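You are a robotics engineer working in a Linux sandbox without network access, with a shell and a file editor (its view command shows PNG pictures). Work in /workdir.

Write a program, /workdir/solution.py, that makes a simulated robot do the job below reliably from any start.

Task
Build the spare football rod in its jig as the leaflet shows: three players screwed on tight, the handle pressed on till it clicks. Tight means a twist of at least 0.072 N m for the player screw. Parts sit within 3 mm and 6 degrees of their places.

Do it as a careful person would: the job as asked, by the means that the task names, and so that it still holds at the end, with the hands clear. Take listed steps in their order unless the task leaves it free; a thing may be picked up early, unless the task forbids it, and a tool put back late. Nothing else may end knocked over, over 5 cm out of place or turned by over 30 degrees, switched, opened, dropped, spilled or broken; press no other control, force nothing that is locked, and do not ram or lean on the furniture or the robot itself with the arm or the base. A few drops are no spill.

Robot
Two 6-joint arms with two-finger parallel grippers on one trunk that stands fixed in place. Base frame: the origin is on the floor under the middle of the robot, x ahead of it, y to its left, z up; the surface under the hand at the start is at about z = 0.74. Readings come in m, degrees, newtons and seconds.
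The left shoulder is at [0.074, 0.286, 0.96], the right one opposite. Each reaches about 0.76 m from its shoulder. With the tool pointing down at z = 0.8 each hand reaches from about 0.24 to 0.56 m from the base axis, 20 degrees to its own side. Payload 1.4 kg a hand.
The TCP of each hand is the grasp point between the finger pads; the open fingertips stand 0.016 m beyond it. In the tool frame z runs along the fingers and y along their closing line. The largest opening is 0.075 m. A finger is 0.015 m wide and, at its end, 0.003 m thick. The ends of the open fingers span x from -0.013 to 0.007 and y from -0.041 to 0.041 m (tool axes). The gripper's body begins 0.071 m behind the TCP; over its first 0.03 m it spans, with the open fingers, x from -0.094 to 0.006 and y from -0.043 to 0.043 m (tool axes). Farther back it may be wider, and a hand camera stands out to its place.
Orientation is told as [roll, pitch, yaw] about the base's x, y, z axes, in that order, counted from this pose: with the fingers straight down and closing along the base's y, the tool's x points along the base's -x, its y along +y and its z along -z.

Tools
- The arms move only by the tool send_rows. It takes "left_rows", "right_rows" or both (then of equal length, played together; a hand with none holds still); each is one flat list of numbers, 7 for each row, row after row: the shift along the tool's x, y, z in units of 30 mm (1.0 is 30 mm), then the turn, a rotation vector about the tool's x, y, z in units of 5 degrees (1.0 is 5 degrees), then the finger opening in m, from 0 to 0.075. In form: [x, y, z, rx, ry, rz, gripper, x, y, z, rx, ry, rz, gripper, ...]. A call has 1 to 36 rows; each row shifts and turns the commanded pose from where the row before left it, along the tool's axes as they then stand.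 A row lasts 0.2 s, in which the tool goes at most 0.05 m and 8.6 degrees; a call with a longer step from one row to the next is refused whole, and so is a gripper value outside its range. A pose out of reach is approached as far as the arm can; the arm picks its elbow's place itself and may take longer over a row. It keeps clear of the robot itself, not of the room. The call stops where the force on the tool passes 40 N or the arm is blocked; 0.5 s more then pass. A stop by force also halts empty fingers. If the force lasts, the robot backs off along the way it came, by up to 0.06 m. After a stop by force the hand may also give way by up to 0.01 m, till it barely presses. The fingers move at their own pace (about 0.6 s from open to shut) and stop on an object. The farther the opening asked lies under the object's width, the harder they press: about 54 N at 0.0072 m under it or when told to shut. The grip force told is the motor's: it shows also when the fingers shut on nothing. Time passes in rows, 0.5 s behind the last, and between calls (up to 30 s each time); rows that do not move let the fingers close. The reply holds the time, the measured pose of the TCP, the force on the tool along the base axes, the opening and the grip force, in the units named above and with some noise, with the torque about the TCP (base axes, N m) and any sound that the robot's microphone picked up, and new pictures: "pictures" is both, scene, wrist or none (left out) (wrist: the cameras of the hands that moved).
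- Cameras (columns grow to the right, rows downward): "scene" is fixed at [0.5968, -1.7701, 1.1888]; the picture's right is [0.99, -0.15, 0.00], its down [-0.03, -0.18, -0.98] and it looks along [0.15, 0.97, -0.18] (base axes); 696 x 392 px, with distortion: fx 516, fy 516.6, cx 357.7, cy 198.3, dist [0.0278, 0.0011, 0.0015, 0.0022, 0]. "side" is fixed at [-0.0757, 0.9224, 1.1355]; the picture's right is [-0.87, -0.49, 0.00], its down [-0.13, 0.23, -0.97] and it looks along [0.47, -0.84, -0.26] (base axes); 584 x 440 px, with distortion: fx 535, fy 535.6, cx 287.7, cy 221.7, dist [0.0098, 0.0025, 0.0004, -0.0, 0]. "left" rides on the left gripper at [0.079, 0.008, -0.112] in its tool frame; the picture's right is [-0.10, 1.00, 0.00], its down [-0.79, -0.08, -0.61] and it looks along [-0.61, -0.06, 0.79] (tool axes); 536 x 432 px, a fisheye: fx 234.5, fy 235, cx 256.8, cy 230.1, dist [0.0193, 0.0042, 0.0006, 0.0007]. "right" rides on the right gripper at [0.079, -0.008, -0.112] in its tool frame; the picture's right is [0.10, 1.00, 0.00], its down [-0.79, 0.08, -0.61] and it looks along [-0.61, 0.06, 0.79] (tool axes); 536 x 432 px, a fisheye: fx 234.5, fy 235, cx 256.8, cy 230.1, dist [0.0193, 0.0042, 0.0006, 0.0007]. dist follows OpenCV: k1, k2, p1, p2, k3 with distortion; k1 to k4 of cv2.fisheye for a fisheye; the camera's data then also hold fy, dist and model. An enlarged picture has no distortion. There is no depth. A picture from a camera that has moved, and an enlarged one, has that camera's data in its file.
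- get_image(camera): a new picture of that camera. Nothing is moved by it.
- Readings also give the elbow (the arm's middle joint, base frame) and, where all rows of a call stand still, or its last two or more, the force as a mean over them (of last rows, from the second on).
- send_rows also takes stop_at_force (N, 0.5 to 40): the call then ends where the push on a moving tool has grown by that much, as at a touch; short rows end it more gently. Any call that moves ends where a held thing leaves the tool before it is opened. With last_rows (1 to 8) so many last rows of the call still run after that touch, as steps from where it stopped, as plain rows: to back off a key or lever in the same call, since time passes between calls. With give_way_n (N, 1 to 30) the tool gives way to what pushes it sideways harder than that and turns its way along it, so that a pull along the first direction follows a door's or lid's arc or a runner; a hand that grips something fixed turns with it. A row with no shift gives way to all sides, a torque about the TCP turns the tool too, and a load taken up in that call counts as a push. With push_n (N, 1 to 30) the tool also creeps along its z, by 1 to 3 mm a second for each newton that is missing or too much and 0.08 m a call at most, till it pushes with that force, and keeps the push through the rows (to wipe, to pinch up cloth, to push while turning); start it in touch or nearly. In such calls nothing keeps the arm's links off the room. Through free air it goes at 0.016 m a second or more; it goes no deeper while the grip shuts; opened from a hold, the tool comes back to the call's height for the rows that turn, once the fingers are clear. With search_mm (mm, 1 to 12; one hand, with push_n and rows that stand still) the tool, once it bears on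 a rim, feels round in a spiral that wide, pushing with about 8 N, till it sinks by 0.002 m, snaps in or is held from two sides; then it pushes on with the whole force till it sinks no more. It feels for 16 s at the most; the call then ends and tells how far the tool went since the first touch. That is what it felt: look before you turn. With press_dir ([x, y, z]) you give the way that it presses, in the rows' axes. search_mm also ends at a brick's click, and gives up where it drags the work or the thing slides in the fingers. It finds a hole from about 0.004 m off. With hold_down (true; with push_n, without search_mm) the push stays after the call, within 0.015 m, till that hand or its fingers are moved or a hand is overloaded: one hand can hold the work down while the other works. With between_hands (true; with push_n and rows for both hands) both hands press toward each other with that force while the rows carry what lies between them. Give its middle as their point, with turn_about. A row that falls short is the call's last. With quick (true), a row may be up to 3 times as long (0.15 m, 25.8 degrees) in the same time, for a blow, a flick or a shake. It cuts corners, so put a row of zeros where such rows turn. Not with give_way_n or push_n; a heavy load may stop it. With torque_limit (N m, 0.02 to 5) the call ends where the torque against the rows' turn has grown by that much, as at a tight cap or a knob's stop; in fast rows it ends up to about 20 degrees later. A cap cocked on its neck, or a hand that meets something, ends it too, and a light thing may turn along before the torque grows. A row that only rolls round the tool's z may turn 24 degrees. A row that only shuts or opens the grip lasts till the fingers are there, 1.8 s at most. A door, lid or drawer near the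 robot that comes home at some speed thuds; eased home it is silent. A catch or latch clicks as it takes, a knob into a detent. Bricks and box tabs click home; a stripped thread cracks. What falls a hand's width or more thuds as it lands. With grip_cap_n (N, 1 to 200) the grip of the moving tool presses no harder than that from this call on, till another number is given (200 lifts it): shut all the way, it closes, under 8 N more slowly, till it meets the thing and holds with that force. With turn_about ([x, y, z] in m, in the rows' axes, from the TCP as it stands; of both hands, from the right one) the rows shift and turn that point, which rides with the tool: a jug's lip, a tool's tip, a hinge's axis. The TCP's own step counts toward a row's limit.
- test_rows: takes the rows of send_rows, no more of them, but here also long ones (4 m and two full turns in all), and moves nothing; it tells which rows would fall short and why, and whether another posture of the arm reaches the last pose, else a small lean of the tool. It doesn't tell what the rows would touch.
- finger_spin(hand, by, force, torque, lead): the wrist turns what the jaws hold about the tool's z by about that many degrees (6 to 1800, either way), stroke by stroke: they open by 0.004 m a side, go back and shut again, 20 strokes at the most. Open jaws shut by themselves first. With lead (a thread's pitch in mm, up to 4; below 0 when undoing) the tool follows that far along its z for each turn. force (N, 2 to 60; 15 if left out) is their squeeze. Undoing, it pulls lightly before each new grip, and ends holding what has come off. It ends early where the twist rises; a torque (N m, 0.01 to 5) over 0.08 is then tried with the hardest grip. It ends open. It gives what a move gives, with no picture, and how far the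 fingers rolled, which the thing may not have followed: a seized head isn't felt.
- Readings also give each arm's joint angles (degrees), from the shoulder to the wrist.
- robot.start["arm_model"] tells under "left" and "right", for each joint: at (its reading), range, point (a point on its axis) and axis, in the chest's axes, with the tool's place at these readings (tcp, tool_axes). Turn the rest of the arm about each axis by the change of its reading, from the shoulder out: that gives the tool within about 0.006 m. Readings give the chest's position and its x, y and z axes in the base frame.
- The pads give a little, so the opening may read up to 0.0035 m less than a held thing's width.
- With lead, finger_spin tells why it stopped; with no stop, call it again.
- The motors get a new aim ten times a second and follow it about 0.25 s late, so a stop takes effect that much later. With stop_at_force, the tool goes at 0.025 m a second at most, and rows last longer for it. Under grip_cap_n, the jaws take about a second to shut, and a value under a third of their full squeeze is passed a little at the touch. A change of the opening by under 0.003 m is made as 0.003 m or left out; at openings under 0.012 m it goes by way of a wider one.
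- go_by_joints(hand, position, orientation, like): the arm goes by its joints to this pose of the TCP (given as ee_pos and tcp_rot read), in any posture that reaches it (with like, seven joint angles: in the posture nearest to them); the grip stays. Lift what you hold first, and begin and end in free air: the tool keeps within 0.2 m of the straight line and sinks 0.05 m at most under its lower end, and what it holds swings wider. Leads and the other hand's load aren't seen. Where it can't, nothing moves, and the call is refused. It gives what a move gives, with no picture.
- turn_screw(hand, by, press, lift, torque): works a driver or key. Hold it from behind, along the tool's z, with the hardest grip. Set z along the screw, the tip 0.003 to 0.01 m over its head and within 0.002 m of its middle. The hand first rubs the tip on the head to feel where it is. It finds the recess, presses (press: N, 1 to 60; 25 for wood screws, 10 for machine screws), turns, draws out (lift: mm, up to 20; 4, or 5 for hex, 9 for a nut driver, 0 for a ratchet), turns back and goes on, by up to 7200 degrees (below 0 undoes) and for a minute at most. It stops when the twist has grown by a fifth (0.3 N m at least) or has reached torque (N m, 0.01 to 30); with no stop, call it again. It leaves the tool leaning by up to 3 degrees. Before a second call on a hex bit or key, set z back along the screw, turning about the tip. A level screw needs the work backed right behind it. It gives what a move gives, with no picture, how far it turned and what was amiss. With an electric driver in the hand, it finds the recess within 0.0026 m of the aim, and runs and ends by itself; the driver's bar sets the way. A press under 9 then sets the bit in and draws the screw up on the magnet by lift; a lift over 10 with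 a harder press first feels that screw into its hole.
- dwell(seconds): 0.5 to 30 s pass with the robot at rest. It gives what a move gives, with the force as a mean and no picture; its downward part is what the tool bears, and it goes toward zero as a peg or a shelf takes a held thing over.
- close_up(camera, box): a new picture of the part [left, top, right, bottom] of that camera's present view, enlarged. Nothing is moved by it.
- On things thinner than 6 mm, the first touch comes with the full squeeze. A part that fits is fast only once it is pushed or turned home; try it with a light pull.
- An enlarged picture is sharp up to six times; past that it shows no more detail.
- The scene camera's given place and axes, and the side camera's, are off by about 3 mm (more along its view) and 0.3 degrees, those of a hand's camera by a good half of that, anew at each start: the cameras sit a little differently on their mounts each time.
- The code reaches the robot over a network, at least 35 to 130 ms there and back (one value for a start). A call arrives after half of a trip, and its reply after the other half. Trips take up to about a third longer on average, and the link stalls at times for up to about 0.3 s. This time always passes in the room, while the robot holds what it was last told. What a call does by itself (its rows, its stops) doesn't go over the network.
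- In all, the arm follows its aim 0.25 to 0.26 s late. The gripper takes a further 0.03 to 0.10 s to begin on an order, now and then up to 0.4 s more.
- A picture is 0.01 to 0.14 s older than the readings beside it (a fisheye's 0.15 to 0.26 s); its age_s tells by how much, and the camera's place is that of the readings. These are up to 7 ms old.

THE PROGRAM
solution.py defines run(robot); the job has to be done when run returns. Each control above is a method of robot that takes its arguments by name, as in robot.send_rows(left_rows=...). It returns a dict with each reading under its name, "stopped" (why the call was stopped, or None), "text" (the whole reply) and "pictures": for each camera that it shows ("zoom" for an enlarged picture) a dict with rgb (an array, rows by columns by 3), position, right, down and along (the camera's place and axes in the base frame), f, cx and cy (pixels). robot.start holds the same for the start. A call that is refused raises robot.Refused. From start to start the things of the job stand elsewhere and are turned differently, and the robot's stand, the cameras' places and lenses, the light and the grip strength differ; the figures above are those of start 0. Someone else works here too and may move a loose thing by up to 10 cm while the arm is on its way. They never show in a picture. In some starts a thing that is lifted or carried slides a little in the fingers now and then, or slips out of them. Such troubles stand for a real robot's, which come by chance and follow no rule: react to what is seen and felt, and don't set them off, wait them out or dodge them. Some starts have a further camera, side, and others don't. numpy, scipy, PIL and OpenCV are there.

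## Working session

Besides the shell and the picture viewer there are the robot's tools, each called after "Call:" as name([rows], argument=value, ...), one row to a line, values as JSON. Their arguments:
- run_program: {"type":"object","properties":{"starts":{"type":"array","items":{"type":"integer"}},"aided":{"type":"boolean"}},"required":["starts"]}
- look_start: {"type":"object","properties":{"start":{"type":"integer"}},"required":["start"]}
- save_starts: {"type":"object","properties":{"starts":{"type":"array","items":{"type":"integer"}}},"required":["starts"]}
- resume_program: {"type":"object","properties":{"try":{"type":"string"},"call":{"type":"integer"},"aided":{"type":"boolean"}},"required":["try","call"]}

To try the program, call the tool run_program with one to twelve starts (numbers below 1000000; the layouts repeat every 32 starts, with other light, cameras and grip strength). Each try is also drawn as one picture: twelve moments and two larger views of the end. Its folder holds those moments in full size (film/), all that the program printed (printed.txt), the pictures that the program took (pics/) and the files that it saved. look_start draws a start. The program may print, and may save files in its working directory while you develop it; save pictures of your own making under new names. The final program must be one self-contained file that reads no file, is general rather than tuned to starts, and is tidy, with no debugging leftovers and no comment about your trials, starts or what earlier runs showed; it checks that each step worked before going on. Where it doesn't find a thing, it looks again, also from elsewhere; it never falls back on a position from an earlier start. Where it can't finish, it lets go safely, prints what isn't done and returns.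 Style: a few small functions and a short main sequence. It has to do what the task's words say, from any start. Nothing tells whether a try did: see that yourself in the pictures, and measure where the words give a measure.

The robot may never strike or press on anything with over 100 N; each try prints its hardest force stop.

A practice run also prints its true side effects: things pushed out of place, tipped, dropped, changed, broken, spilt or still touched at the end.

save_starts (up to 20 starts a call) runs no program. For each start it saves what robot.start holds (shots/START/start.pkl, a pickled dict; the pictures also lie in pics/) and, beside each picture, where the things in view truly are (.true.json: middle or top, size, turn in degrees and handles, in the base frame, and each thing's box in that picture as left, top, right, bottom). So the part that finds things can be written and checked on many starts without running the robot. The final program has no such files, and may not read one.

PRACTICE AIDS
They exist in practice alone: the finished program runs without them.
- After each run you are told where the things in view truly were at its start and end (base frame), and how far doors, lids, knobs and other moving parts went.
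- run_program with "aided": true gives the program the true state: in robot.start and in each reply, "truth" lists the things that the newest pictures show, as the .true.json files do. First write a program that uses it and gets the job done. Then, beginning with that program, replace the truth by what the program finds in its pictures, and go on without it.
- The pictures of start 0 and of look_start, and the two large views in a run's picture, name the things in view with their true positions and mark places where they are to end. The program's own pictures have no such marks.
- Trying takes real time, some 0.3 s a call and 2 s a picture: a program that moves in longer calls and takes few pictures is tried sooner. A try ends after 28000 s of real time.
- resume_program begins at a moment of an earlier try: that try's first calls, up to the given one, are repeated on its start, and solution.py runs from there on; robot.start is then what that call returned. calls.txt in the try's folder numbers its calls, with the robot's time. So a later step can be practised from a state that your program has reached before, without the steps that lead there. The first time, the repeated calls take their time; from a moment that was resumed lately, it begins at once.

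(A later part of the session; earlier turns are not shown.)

```bash
cd /workdir && cat src/d_arm.py src/e_bench.py
```

```text
# ---------------------------------------------------------------- an arm

STICTION = np.array([0.28, 0.85, 0.5, 0.35, 0.45, 0.45])
PLAY = np.array([0.18, 0, 0, 0, 0, 0.2])
STIFFNESS = np.array([80, 80, 70, 20, 10, 10])
FLAT = np.array([1, 1, 0, 0, 0, 1])
SHAKE = np.array([0, 0, 0, 0, 1.5, 1.5])
DRIFT, EMPTY = doubt(1.0, 0.4), 1.5 * MM
STRIDE = np.array([1.5, 1.5, 1.5, 2.5, 2.5, 3.5])
BASE, OFFSET, SAG, MOUNT, REST = (slice(a, b) for a, b in ((0, 3), (3, 9), (9, 12), (12, 18), (18, 24)))


def camera_axes(picture):
    return Rotation.from_matrix(np.array([picture['right'], picture['down'], picture['along']]).T).as_matrix()


def yielding(q, load):
    """How far the joints yield when the tool exerts a load: a force, and the point on the tool where it acts."""
    force = load[0] @ forward(q)[:3, :3]
    return np.degrees(np.degrees(np.r_[force, np.cross(load[1], force)] @ jacobian(q)) / STIFFNESS)


class Arm:
    """An arm with its camera. Its readings are off, so a Kalman filter, fed with views of the jig and the fingers,
    keeps an `error`: the shoulder's place, the joints' offsets and sag, the camera's seat, and a rest that drifts."""

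    def __init__(self, robot, hand):
        self.robot, self.hand, self.opening, self.parked = robot, hand, 0.075, False
        self.side, self.heard = 1 if hand == 'left' else -1, ''
        self.held, self.hold, self.wide = None, np.eye(4), 0.075
        self.error = np.r_[np.subtract(SHOULDERS[hand], (0.5, 0.15, 0.74 - TABLE)), np.zeros(6), 0.15, 0.5, 0.8, np.zeros(12)]
        self.unsure = np.diag(np.r_[0.1, 0.1, 0.005, 1, 1, 1, 3, 3, 3, 0.3, 0.4, 0.4,
                                    np.diag(doubt((2, 2, 3), 0.35)) ** 0.5, np.diag(DRIFT) ** 0.5] ** 2)
        self.q, self.slack = None, np.zeros(6)
        self.read(robot.start)
        self.command, self.aim, self.load = forward(self.q), self.q, np.zeros((2, 3))
        self.lens = robot.start['pictures'][hand]
        self.seat = pose(self.told[:3, :3].T @ camera_axes(self.lens), CAMERA + self.side * 7.7 * MM * Y)

    def call(self, control, **arguments):
        try:
            reply = getattr(self.robot, control)(**arguments)
        except self.robot.Refused as refusal:
            raise Trouble('the robot refused: %s' % refusal)
        self.heard += str(reply.get('heard') or '')
        return reply

    def read(self, reply):
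        self.reply, self.width = reply, reply[self.hand + '_grip_width']
        R = Rotation.from_euler('xyz', reply[self.hand + '_tcp_rot'], degrees=True).as_matrix()
        self.told = pose(R @ DOWN, reply[self.hand + '_ee_pos'])
        q = inverse(pose(p=-np.array(SHOULDERS[self.hand])) @ self.told)
        if self.q is not None:
            self.slack = np.clip(self.slack - (q - self.q), -PLAY, PLAY)
            distance, angle = apart(forward(self.q), forward(q))
            keep = np.r_[np.ones(18), np.full(6, np.exp(-(distance + angle * 0.003) / 0.2))]
            self.error *= keep
            self.unsure *= np.outer(keep, keep)
            self.unsure[REST, REST] += DRIFT * (1 - keep[-1] ** 2) + doubt(0.2, 0.05)
        self.q = q
        self.carry()

    def carry(self):
        if self.held:
            self.held.T = self.tool @ self.hold

    def bend(self, q, error):
        """What the joints' true angles have beyond their readings."""
        return error[..., OFFSET] + error[..., SAG] * np.sin(np.radians(q[..., 1:4].cumsum(-1))) @ np.eye(6)[1:4]

    def at(self, q, error=None):
        """Where the tool truly is at these readings."""
        error = self.error if error is None else error
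        return pose(p=error[..., BASE]) @ forward(q + self.bend(q, error)) @ twist(error[..., REST])

    def joints(self, T):
        """The readings at which the tool truly is at T."""
        q = inverse(pose(p=-self.error[BASE]) @ T @ inv(twist(self.error[REST])))
        return q - self.bend(q - self.bend(q, self.error), self.error)

    @property
    def tool(self):
        return self.at(self.q + self.slack)

    def mount(self, error):
        return self.seat @ twist(error[..., MOUNT])

    def camera(self, error):
        return self.at(self.q + self.slack, error) @ self.mount(error)

    def effect(self, shown):
        """How a pose that depends on `error` follows each part of it."""
        return untwist(inv(shown(self.error)) @ shown(self.error + 1e-6 * np.eye(24))).T / 1e-6

    def doubt_of(self, T):
        """How unsure the arm is of where a thing that lies at T shows in its pictures."""
        effect = self.effect(lambda error: inv(self.camera(error)) @ T)
        return effect @ self.unsure @ effect.T

    def learn(self, shown, seen, information):
        """Takes in the pose `seen` that a picture gives for what `shown` works out from the error."""
        noise = np.linalg.inv(information + np.linalg.inv(doubt(1000, 300))) + doubt(0.1, 0.05)
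        before = self.error.copy()
        for _ in range(3):
            effect = self.effect(shown)
            gain = self.unsure @ effect.T @ np.linalg.inv(effect @ self.unsure @ effect.T + noise)
            self.error = before + gain @ (untwist(inv(shown(self.error)) @ seen) + effect @ (self.error - before))
        self.unsure -= gain @ effect @ self.unsure
        self.carry()

    def reaches(self, q):
        """Whether these readings keep within the joints' ranges and off the beam under the shoulders."""
        x, _, z = np.moveaxis(apply(forward(q), [(-0.044, 0, -0.06), CAMERA]), -1, 0)
        return (spare(q) > 0) & (np.hypot(x + 0.01, np.maximum(z + 0.182, 0)) > (0.205, 0.15)).all(-1)

    def rows(self, way):
        """The rows that lead the commanded pose through these poses. The robot rounds each; the next makes up for it."""
        rows, command = [], self.command
        for goal in way:
            distance, angle = apart(command, goal)
            for T in between(command, goal, int(max(distance / 0.048, angle / 8.4)) + 1):
                move = untwist(inv(command) @ T)
                move = np.r_[move[:3].round(4), np.radians(np.degrees(move[3:]).round(2))]
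                command = command @ twist(move)
                rows.append((np.r_[move[:3] / 0.03, np.degrees(move[3:]) / 5, self.opening], command))
        return rows

    def send(self, aims, opening=None, load=None, **options):
        """Commands joint angles, one after the other, ahead by as much as the joints yield to the load, which changes evenly."""
        self.opening = self.opening if opening is None else opening
        aims = np.atleast_2d(aims)
        loads = np.linspace(self.load, self.load if load is None else load, len(aims) + 1)[1:]
        rows = self.rows(forward(aims + [yielding(*both) for both in zip(aims, loads)]))
        if spare(aims).min() < min(-2.5, spare(self.aim) - 1):
            raise OutOfReach('a pose is out of reach')
        for first in range(0, len(rows), 36):
            numbers, commands = map(np.array, zip(*rows[first:first + 36]))
            order = {self.hand + '_rows': numbers.ravel().tolist()}
            if apart(self.command, commands)[0].max() > 0.03 and 'fall short' in self.call('test_rows', **order)['text']:
                raise OutOfReach('the arm cannot go that way')
            self.read(self.call('send_rows', **order, **options))
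            self.command, self.load = commands[-1], loads[-1]
            self.aim = aims[-1] if first + 36 >= len(rows) else self.q
            if self.reply['stopped']:
                reason = self.reply['stopped']
                self.relax()
                raise Trouble('the arm was stopped: %s' % reason)
            if self.held and self.width < EMPTY:
                raise Trouble('it slipped out of the hand')

    def relax(self):
        """Commands the very pose that is read."""
        self.command, self.aim, self.load = forward(self.q), self.q, np.zeros((2, 3))
        self.read(self.call('go_by_joints', hand=self.hand, position=self.reply[self.hand + '_ee_pos'],
                            orientation=self.reply[self.hand + '_tcp_rot']))

    def follow(self, way, **options):
        """Goes through these readings, each joint commanded ahead by as much as it sticks."""
        aims, lead, rest = [], np.clip(self.aim - self.q, -STICTION, STICTION), self.q + self.slack
        for q in way:
            moving = np.abs(q - rest) > 0.1
            lead = np.where(moving, np.sign(q - rest) * (0.9 * STICTION + PLAY), lead)
            rest = np.where(moving, q, rest)
            aims.append(q + lead)
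        self.send(aims, **options)

    def glide(self, T, step=0.012):
        """Goes straight to T."""
        distance, angle = apart(self.tool, T)
        self.follow(self.joints(between(self.tool, T, int(max(distance / step, angle / 5)) + 1)))

    def rise(self, way, step=0.012):
        """Takes the tool up; where it cannot go straight, the shoulder lifts it."""
        try:
            self.glide(pose(p=way) @ self.tool, step)
        except OutOfReach:
            self.follow(self.q - np.outer(np.arange(1, 6), np.eye(6)[1]))

    def peck(self, goal, hold, back):
        """Backs off and comes afresh, always in the same manner, so that the frame at `hold` on the tool misses the goal
        by much the same each time; gives that miss. The first joint is too coarse for small steps: the wrist stands in."""
        q, top = (self.joints(pose(p=step) @ goal @ inv(hold)) for step in (0 * back, back))
        lead = np.where(np.abs(q - top) > 0.3, 0.8 * np.sign(q - top) * STICTION, -0.17 * SHAKE)
        gap = self.q[0] + self.slack[0] - q[0]
        if abs(gap) < 0.35 and lead[0] == 0:
            follow = carried(hold) @ jacobian(q) * np.array([[1], [1], [1], [0.02], [0.02], [0.05]])
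            step = np.r_[self.aim[0] - q[0], -gap * np.linalg.lstsq(follow[:, 1:], follow[:, 0], rcond=None)[0]]
        else:
            step = np.eye(6)[0] * -np.sign(gap) * (lead[0] == 0) * (0.8 * STICTION + PLAY)
        way = [top - lead + SHAKE] * 2 + [top - lead] * 2 + list(np.linspace(top, q, 5)[1:] + lead)
        self.send(way + step)
        return untwist(inv(goal) @ self.tool @ hold)

    def land(self, T, tolerance, touch=False):
        """Brings the tool to T, within the tolerance if a few tries do it; with `touch`, its fingertips feel for the table there."""
        tip, miss = pose(T[:3, :3].T, TIP * Z), np.zeros(6)
        learnt = FLAT if touch else np.ones(6)
        for gain in (0.7, 0.5, 0.4, 0.3, 0.3, 0.3):
            miss += gain * learnt * (self.peck(T @ tip @ twist(-miss) @ shift(z=-5 * MM * touch), tip, 20 * MM * upward(T)) - miss)
            if np.linalg.norm((untwist(inv(T @ tip) @ self.tool @ tip) * learnt)[:3]) < tolerance:
                break

    def grip(self, opening, force=200):
        self.send([self.aim] * 3, opening, grip_cap_n=force)

    def look(self, points=None, margin=12):
        """The camera's whole picture, or an enlarged one of these points."""
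        time.sleep(0.25)
        if points is None:
            picture = self.call('get_image', camera=self.hand)['pictures'][self.hand]
        else:
            size = np.array(self.lens['rgb'].shape[1::-1])
            pixels = np.clip(project(self.lens, apply(inv(self.camera(self.error)), points)), 0, size)
            half = np.clip(np.ptp(pixels, axis=0).max() / 2 + margin, 40, 150)
            middle = np.clip((pixels.min(0) + pixels.max(0)) / 2, half * 0.8, size - half * 0.8)
            box = np.clip([middle - half, middle + half], 0, size).astype(int).ravel().tolist()
            picture = self.call('close_up', camera=self.hand, box=box)['pictures']['zoom']
        aside = pose((self.told @ self.seat)[:3, :3].T @ camera_axes(picture))
        view = View(picture, self.camera(self.error) @ aside)
        view.aside, margin = aside, int(picture['f'] / 90) + 1
        for side, k in itertools.product((1, -1), (0, 4, 8, 12)):
            view.cover(apply(self.tool, finger(side, self.width)[k:k + 8]), margin)
        view.cover(apply(self.tool, PALM), margin)
        return view

    def fix(self, view, others=(), shape=JIG, guess=np.eye(4), unsure=None):
        """Finds the jig in the view and learns from it where the tool is; says whether that worked."""
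        unsure = 2 * self.doubt_of(np.eye(4)) if unsure is None else unsure
        if len(outline(view, shape, guess, others)[0]) < 35:
            return False
        seen, share, information = fit(view, shape, guess, unsure, others)
        note('fix', view, Thing(shape, guess), seen, share)
        if share < 0.55:
            return False
        self.learn(lambda error: inv(self.camera(error)), inv(self.camera(self.error)) @ seen, information / 4)
        view.eye = self.camera(self.error) @ view.aside
        return True

    def find_fingers(self):
        """Learns from the open fingertips how the camera truly sits on the hand."""
        view = self.look(apply(self.tool, [(0, side * 0.045, z) for side in (1, -1) for z in (TIP, -0.02)]))
        view.free[3:-3, 3:-3] = 1
        seen, share, information = fit(view, tips_shape(self.width), self.tool, doubt(2, 0.3))
        if share > 0.6:
            self.learn(lambda error: inv(self.mount(error)), inv(self.camera(self.error)) @ seen, information / 16)
        return share > 0.6


# ---------------------------------------------------------------- the bench and the ways over it

ABOVE, LEFT, RIGHT, NEARSIDE = (0, -15), (-70, 20), (70, 20), (0, 25)


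class Thing:
    def __init__(self, shape, T):
        self.shape, self.T, self.placed, self.troubles, self.shunned = shape, T, False, 0, []

    def __iter__(self):
        return iter((self.shape, self.T))

    def boxes(self):
        return [apply(self.T, list(itertools.product(*solid.T))) for solid in self.shape.solids]

    def skin(self):
        return np.vstack([grid(*solid, 0.012) for solid in self.shape.solids])


class Relief:
    """How high things stand over each mm of the table, with three widths of margin."""
    CORNER, SIZE = np.array([-0.45, -0.85]), np.array([900, 1700])

    def __init__(self, things):
        top = np.full(self.SIZE, TABLE - 1.5 * MM, np.float32)
        for box in sorted((box for thing in things for box in thing.boxes()), key=lambda box: box[:, 2].max()):
            cv2.fillConvexPoly(top, cv2.convexHull(self.cell(box)[:, ::-1].astype(np.int32)), box[:, 2].max())
        self.tight, self.easy, self.wide = (cv2.dilate(top, np.ones((n, n), np.uint8)) for n in (2, 7, 25))
        self.wide += 6 * MM

    def cell(self, points):
        return np.clip((points[..., :2] - self.CORNER) / MM + 0.5, 0, self.SIZE - 1).astype(int)

    def room(self, heights, points):
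        """How far each set of points stays above the things."""
        cell = self.cell(points)
        return (points[..., 2] - heights[cell[..., 0], cell[..., 1]]).min(-1)

    def admits(self, arm, q, opening, heights, load=None, margin=0):
        """Whether the arm is in reach and clear at each of these readings; the fingertips and their load keep over `heights`."""
        fine = arm.reaches(q)
        tool, chain = arm.at(q[fine]), frames(q[fine] + arm.error[OFFSET])
        opening, margin = (np.broadcast_to(value, fine.shape)[fine] for value in (opening, margin))
        over_shanks = self.easy if heights is self.tight else self.wide
        parts = [(over, finger(side, opening[:, None, None], part)) for over, part in ((heights, BLADE), (over_shanks, SHANK)) for side in (1, -1)]
        parts += [(self.wide, WRIST)] + ([] if load is None else [(heights, load)])
        room = [self.room(over, apply(tool, part)) for over, part in parts]
        room += [self.room(self.wide, apply(link, part) + arm.error[BASE]) for link, part in zip(chain[2:], (FOREARM, WRIST_MOTOR))]
        fine[fine] = np.min(room, 0) > margin
        return fine


class Bench:
    """The two arms and all that is known to be on the table."""

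    def __init__(self, robot):
        self.arms = [Arm(robot, 'left'), Arm(robot, 'right')]
        self.things, self.doubtful, self.done, self.busy, self.surveys = [], [], set(), None, 0
        self.sides, self.rng = [ABOVE, RIGHT, LEFT, NEARSIDE], np.random.default_rng(0)
        self.jig, self.unseen = self.add(JIG, np.eye(4)), self.add(UNSEEN, shift(z=TABLE))

    def add(self, shape, T):
        self.things.append(Thing(shape, T))
        return self.things[-1]

    def all(self, shape):
        return [thing for thing in self.things if thing.shape is shape]

    def loose(self, shape):
        return [thing for thing in self.all(shape) if not thing.placed]

    def lacks(self, shape):
        return len(self.all(shape)) < (3 if shape in (BACK, FRONT, SCREW) else 1)

    def but(self, *skip):
        return [thing for thing in self.things if thing not in skip]

    def travel(self, arm, *goals):
        """Takes the arm to the first of these readings to which there is a clear way; the other arm makes room."""
        for other in self.arms:
            if other is not arm and not other.parked:
                self.park(other)
        self.route(arm, goals)
        arm.parked = False

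    def park(self, arm):
        self.route(arm, [np.array([55 * arm.side, 0, 105, 75, 0, 0.0])])
        arm.parked = True

    def route(self, arm, goals):
        relief, up = Relief(self.but(arm.held)), np.array([0, -1, 0, 0.5, 0, 0])
        load = apply(arm.hold, arm.held.skin()) if arm.held else None
        for _, goal, size in itertools.product(range(3), goals, (0, 2, 4, 7, 11, 16, 24, 34)):
            detours = size * (up + 0.45 * self.rng.normal(size=(24, 2, 6)) * (np.arange(24) > 0)[:, None, None])
            for detour in detours[:1 if size == 0 else None]:
                corners = [arm.q, *(detour + [arm.q, goal]), goal]
                way = np.vstack([np.linspace(a, b, int(np.abs((b - a) / STRIDE).max()) + 2)[1:] for a, b in zip(corners, corners[1:])])
                out = np.minimum(*(apart(forward(way), forward(q))[0] for q in (arm.q, goal)))
                middle, margin = out > 0.02, np.clip(0.4 * (out - 0.03), 0, 0.022)
                if (relief.admits(arm, way[middle], arm.width, relief.wide, load, margin[middle]).all()
                        and relief.admits(arm, way[:-1][~middle[:-1]][1:], arm.width, relief.tight, load).all()):
                    with contextlib.suppress(OutOfReach):
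                        return arm.follow(np.vstack([way[1:-1:2], goal]))
                    break
        raise Trouble('no clear way was found')

    def fix(self, arm, view):
        return arm.fix(view, self.but(self.jig, self.unseen))

    def look_at(self, point, distance, radius, side=ABOVE, arms=None):
        """An enlarged view round a point, from as near as an arm gets to that `side`: the hand's yaw and tilt."""
        relief, best = Relief(self.things), []
        for farther, arm in itertools.product((0, 0.05, 0.11), arms or self.arms):
            bearing = np.degrees(np.arctan2(*(point - arm.error[BASE])[1::-1]))
            yaw, tilt = (a.ravel() for a in np.meshgrid(np.arange(-90, 91, 15.0), np.arange(-20, 51, 5.0)))
            hands = hand_at(np.zeros(3), bearing + yaw, tilt)
            sight = apply(hands, CAMERA + np.linspace(0, distance + farther, 60)[:, None] * unit((-0.27, 0, 1)))
            hands, sight = pose(p=point - sight[:, -1]) @ hands, sight + point - sight[:, -1:]
            q = arm.joints(hands)
            cost = np.abs(tilt - side[1]) + 0.15 * np.abs(yaw - side[0]) + 8 * arm.parked + 500 * farther
            for heights in (relief.tight, relief.easy, relief.wide - 6 * MM):
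                cost += np.clip(-3000 * relief.room(heights, np.where(sight[..., 2:] > point[2] + 0.018, sight, sight[:, :1])), 0, 25)
            cost += 1000 * ~(relief.admits(arm, q, arm.width, relief.wide) & (spare(q) > 4))
            best.append((cost.min(), q[np.argsort(cost)[:min(8, np.sum(cost < 1000))]], arm))
        cost, q, arm = min(best, key=lambda b: b[0])
        if cost > 1000:
            raise Trouble('no arm can look there')
        self.travel(arm, *q)
        view = arm.look(round_about(point, radius))
        self.fix(arm, view)
        return view
```

```bash
cd /workdir && cut -c1-220 runs/043_start39/notes.txt | head -120
```

```text
[239] DROP AT None 30
[242] v0 fix jig 0.90 (0.7 -0.4 -1.3 | -0.3 -0.1 -0.3) moved [ 0.7 -0.4 -1.3 -0.3 -0.1 -0.3]
[242] v0 refine rrod 0.79 (110.7 80.8 -22.6 | -0.4 -0.1 90.1) moved [ 0.8 -0.4 -0.4  0.  -0.1  0.1]
[242] FOUND (110.7 80.8 -22.6 | -0.4 -0.1 90.1)
[242] TRUTH [('drilled steel rod', [0.605, 0.24, 0.762], 90.0), ('rod rest', [0.605, 0.24, 0.751], -90.0)]
[242] PLAN 1.0 left rrod (110.7 80.8 -22.6 | -0.4 -0.1 90.1) grip (-36.0 2.1 7.7 | 15.0 0.0 180.0) 0.024 to (0.0 0.0 0.0 | 0.0 0.0 90.0) True
[250] v1 refine rrod 0.71 (109.8 86.2 -22.2 | -0.4 -0.1 90.1) moved [ 5.3  0.9  0.4 -0.1 -0.1  0. ]
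[252] v2 refine rrod 0.66 (109.9 89.8 -22.1 | -0.4 -0.2 90.2) moved [ 3.6 -0.1  0.1 -0.  -0.1  0.1]
[259] grip off [ 0.3 -0.5 -0.3  0.1  0.1 -0.1] q [-11.  65.  55.  47.   3.  81.]
[260] width 0.0156
[263] STOPPED stopped in row 5 (left hand): the held thing left the tool; the commanded pose is now the measured one
[264] TROUBLE the arm was stopped: stopped in row 5 (left hand): the held thing left the tool; the commanded pose is now the measured one
[265] DROP AT 0 30
[270] v3 fix jig 0.88 (4.8 -3.1 -0.9 | -0.2 -0.0 -0.6) moved [ 4.8 -3.1 -0.9 -0.2 -0.  -0.6]
[272] v4 fix jig 0.93 (0.3 -1.1 -0.8 | -0.1 0.1 -0.0) moved [ 0.3 -1.1 -0.8 -0.1  0.1 -0. ]
[275] v5 fix jig 0.99 (-2.0 1.4 -0.0 | 0.1 0.3 0.2) moved [-2.   1.4 -0.   0.1  0.3  0.2]
[280] v6 fix jig 0.98 (0.2 -0.4 -0.4 | -0.0 0.2 0.2) moved [ 0.2 -0.4 -0.4 -0.   0.2  0.2]
[283] v7 fix jig 1.00 (-0.8 0.2 -0.7 | 0.2 0.2 -0.2) moved [-0.8  0.2 -0.7  0.2  0.2 -0.2]
[286] v8 fix jig 0.99 (0.1 0.5 -0.2 | 0.0 0.3 0.3) moved [ 0.1  0.5 -0.2  0.   0.3  0.3]
[286] through (116.8 79.7 -22.7 | 0.2 0.3 90.2) [0.77 0.76 0.66 0.74 0.78 0.72 0.76 0.81 0.64 0.92 0.9  0.79]
[286] through (116.0 79.3 -21.8 | 0.6 -0.1 90.6) [0.77 0.79 0.66 0.93 0.91 0.87 0.77 0.83 0.67 0.94 0.91 0.84]
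[286] through (71.3 75.7 17.3 | 0.2 0.2 90.8) [0.76 0.76 0.48 0.68 0.84 0.62 0.75 0.75 0.42 0.68 0.83 0.55]
[286] through (71.7 75.9 16.7 | 0.2 0.3 90.8) [0.78 0.77 0.47 0.72 0.83 0.57 0.75 0.75 0.46 0.71 0.83 0.54]
[293] roll 15.0 [-0.  0.  0. -0. -2. -3. -1. -0.  3.  7. 10. 13. 14. 11.  7.  3.  0. -0. -0. -0.]
[293] FOUND (116.0 79.3 -21.8 | 15.6 -0.1 90.6)
[293] TRUTH [('drilled steel rod', [0.611, 0.24, 0.762], -179.0), ('rod rest', [0.612, 0.24, 0.751], -89.0)]
[293] PLAN 3.1 left rod (116.0 79.3 -21.8 | 15.6 -0.1 90.6) grip (-36.0 5.4 7.8 | 35.0 0.0 180.0) 0.024 to (0.0 0.0 0.0 | 0.0 0.0 90.0) True
[297] v12 fix jig 0.98 (0.1 -1.0 0.4 | -0.2 0.1 0.0) moved [ 0.1 -1.   0.4 -0.2  0.1  0. ]
[302] v13 fix jig 0.98 (0.0 -0.4 -0.2 | -0.1 -0.0 -0.1) moved [ 0.  -0.4 -0.2 -0.1 -0.  -0.1]
[307] grip off [-0.1  0.1 -0.7  0.2 -0.4  0. ] q [-12.  63.  59.  41.   4.  80.]
[308] width 0.0156
[317] DROP AT 70 30
[322] v14 fix jig 0.86 (0.7 -0.6 -1.0 | -0.2 0.1 -0.1) moved [ 0.7 -0.6 -1.  -0.2  0.1 -0.1]
[325] v15 fix jig 0.98 (-0.3 1.3 0.8 | 0.1 0.1 0.0) moved [-0.3  1.3  0.8  0.1  0.1  0. ]
[327] v16 fix jig 0.99 (1.0 0.5 -0.9 | -0.0 -0.1 -0.0) moved [ 1.   0.5 -0.9 -0.  -0.1 -0. ]
[332] v17 fix jig 0.91 (-0.2 -0.5 -0.2 | -0.1 0.2 0.2) moved [-0.2 -0.5 -0.2 -0.1  0.2  0.2]
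[335] v18 fix jig 0.94 (-1.1 1.1 -1.2 | 0.3 0.2 -0.2) moved [-1.1  1.1 -1.2  0.3  0.2 -0.2]
[338] v19 fix jig 0.92 (-0.4 2.6 -1.0 | 0.4 0.2 -0.0) moved [-0.4  2.6 -1.   0.4  0.2 -0. ]
[338] through (1.0 10.3 -27.3 | 0.0 0.4 89.9) [0.49 0.77 0.79 0.   0.   0.   0.36 0.71 0.68 0.   0.   0.  ]
[338] through (-0.3 -5.1 0.0 | -0.1 0.0 90.0) [0.84 0.84 0.7  0.93 0.95 0.91 0.83 0.84 0.7  0.93 0.95 0.91]
[338] through (-0.3 -5.1 0.0 | -0.1 0.0 90.0) [0.83 0.84 0.7  0.93 0.95 0.91 0.83 0.84 0.69 0.93 0.95 0.91]
[338] through (-0.2 -5.1 0.0 | -0.1 0.0 90.0) [0.83 0.83 0.7  0.93 0.95 0.91 0.83 0.84 0.71 0.93 0.95 0.92]
[341] v20 fix jig 0.87 (-0.4 -0.5 -0.1 | -0.1 0.0 0.1) moved [-0.4 -0.5 -0.1 -0.1  0.   0.1]
[344] v21 fix jig 1.00 (-0.3 -1.1 -0.3 | -0.1 0.1 -0.1) moved [-0.3 -1.1 -0.3 -0.1  0.1 -0.1]
[346] v22 fix jig 1.00 (-0.5 1.4 0.3 | 0.2 0.2 -0.1) moved [-0.5  1.4  0.3  0.2  0.2 -0.1]
[346] roll 3.0 [-0. -1. -1. -2. -1. -0.  2.  8. 15. 26. 35. 34. 27. 18.  8.  3.  3.  2.  1.  0.]
[346] FOUND (-0.2 -5.1 0.0 | 2.9 0.0 90.0)
[346] TRUTH [('drilled steel rod', [0.495, 0.155, 0.784], 8.0), ('rod rest', [0.613, 0.24, 0.751], -89.0)]
[346] PLAN 0.3 left rod (-0.2 -5.1 0.0 | 2.9 0.0 90.0) grip (-36.0 0.7 8.0 | 5.0 0.0 180.0) 0.024 to (0.0 0.0 0.0 | 0.0 0.0 90.0) True
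[350] v23 fix jig 0.98 (0.0 -1.4 -0.4 | -0.5 -0.0 0.1) moved [ 0.  -1.4 -0.4 -0.5 -0.   0.1]
[352] v24 fix jig 0.99 (-0.2 -0.0 -0.1 | -0.0 0.0 -0.0) moved [-0.2 -0.  -0.1 -0.   0.  -0. ]
[359] grip off [-0.1  0.3 -0.3  0.6 -0.8 -0.2] q [-23.  57.  64.  60.  -0.  69.]
[360] width 0.0156
[363] TROUBLE a pose is out of reach
[363] TROUBLE free no clear way was found
[363] DROP AT 25 25
[368] v25 fix jig 0.92 (3.2 -2.2 -0.5 | -0.0 0.1 -0.4) moved [ 3.2 -2.2 -0.5 -0.   0.1 -0.4]
[370] v26 fix jig 0.95 (-2.6 0.3 -0.3 | -0.1 0.1 0.5) moved [-2.6  0.3 -0.3 -0.1  0.1  0.5]
[373] v27 fix jig 0.99 (-0.2 1.8 -0.1 | 0.1 0.1 -0.1) moved [-0.2  1.8 -0.1  0.1  0.1 -0.1]
[378] v28 fix jig 0.95 (0.1 -0.1 0.0 | -0.1 0.2 -0.1) moved [ 0.1 -0.1  0.  -0.1  0.2 -0.1]
[381] v29 fix jig 1.00 (0.6 -0.4 -0.2 | 0.2 0.1 0.2) moved [ 0.6 -0.4 -0.2  0.2  0.1  0.2]
[381] TROUBLE no clear way was found
[381] TROUBLE free no clear way was found
[381] DROP AT -25 25
[386] v30 fix jig 0.88 (2.3 -3.2 -1.1 | -0.1 0.1 -0.4) moved [ 2.3 -3.2 -1.1 -0.1  0.1 -0.4]
[388] v31 fix jig 0.93 (-1.3 0.2 0.6 | 0.0 0.0 0.4) moved [-1.3  0.2  0.6  0.   0.   0.4]
[391] v32 fix jig 1.00 (-1.0 1.6 -0.1 | 0.1 0.2 0.0) moved [-1.   1.6 -0.1  0.1  0.2  0. ]
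[396] v33 fix jig 0.92 (0.1 -0.5 -0.2 | -0.1 0.2 0.2) moved [ 0.1 -0.5 -0.2 -0.1  0.2  0.2]
[399] v34 fix jig 0.99 (-0.7 0.2 -0.2 | 0.2 0.1 -0.3) moved [-0.7  0.2 -0.2  0.2  0.1 -0.3]
[399] TROUBLE no clear way was found
[399] TROUBLE free no clear way was found
[399] DROP AT 0 0
[404] v35 fix jig 0.87 (3.4 -2.7 -0.8 | -0.2 0.1 -0.4) moved [ 3.4 -2.7 -0.8 -0.2  0.1 -0.4]
[406] v36 fix jig 0.87 (-1.8 -0.7 -0.3 | -0.1 0.1 0.4) moved [-1.8 -0.7 -0.3 -0.1  0.1  0.4]
[409] v37 fix jig 0.99 (-1.5 1.8 -0.1 | 0.1 0.2 0.1) moved [-1.5  1.8 -0.1  0.1  0.2  0.1]
[414] v38 fix jig 0.88 (0.5 -0.2 0.3 | -0.0 0.1 0.2) moved [ 0.5 -0.2  0.3 -0.   0.1  0.2]
[417] v39 fix jig 0.99 (-0.9 -0.4 -0.3 | 0.2 0.1 -0.3) moved [-0.9 -0.4 -0.3  0.2  0.1 -0.3]
[417] TROUBLE no clear way was found
[417] TROUBLE free no clear way was found
[417] TROUBLE free no clear way was found
[417] STEP 6 the rod clock 730.8 721.7
[422] v40 fix jig 0.89 (0.6 -0.3 -0.3 | -0.1 0.2 -0.1) moved [ 0.6 -0.3 -0.3 -0.1  0.2 -0.1]
[424] v41 fix jig 1.00 (-0.9 0.8 0.7 | 0.1 0.1 0.1) moved [-0.9  0.8  0.7  0.1  0.1  0.1]
[427] v42 fix jig 1.00 (0.3 1.2 -0.2 | 0.1 0.0 -0.0) moved [ 0.3  1.2 -0.2  0.1  0.  -0. ]
[432] v43 fix jig 0.83 (0.4 -0.7 -0.1 | -0.2 0.2 0.1) moved [ 0.4 -0.7 -0.1 -0.2  0.2  0.1]
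[435] v44 fix jig 0.95 (-0.6 0.2 -0.4 | 0.3 0.1 -0.2) moved [-0.6  0.2 -0.4  0.3  0.1 -0.2]
[435] TROUBLE the rod no clear way was found
[435] TROUBLE freeing the hands no clear way was found
[435] TROUBLE freeing the hands no clear way was found
[435] TROUBLE freeing the hands no clear way was found
[435] TROUBLE freeing the hands no clear way was found
```

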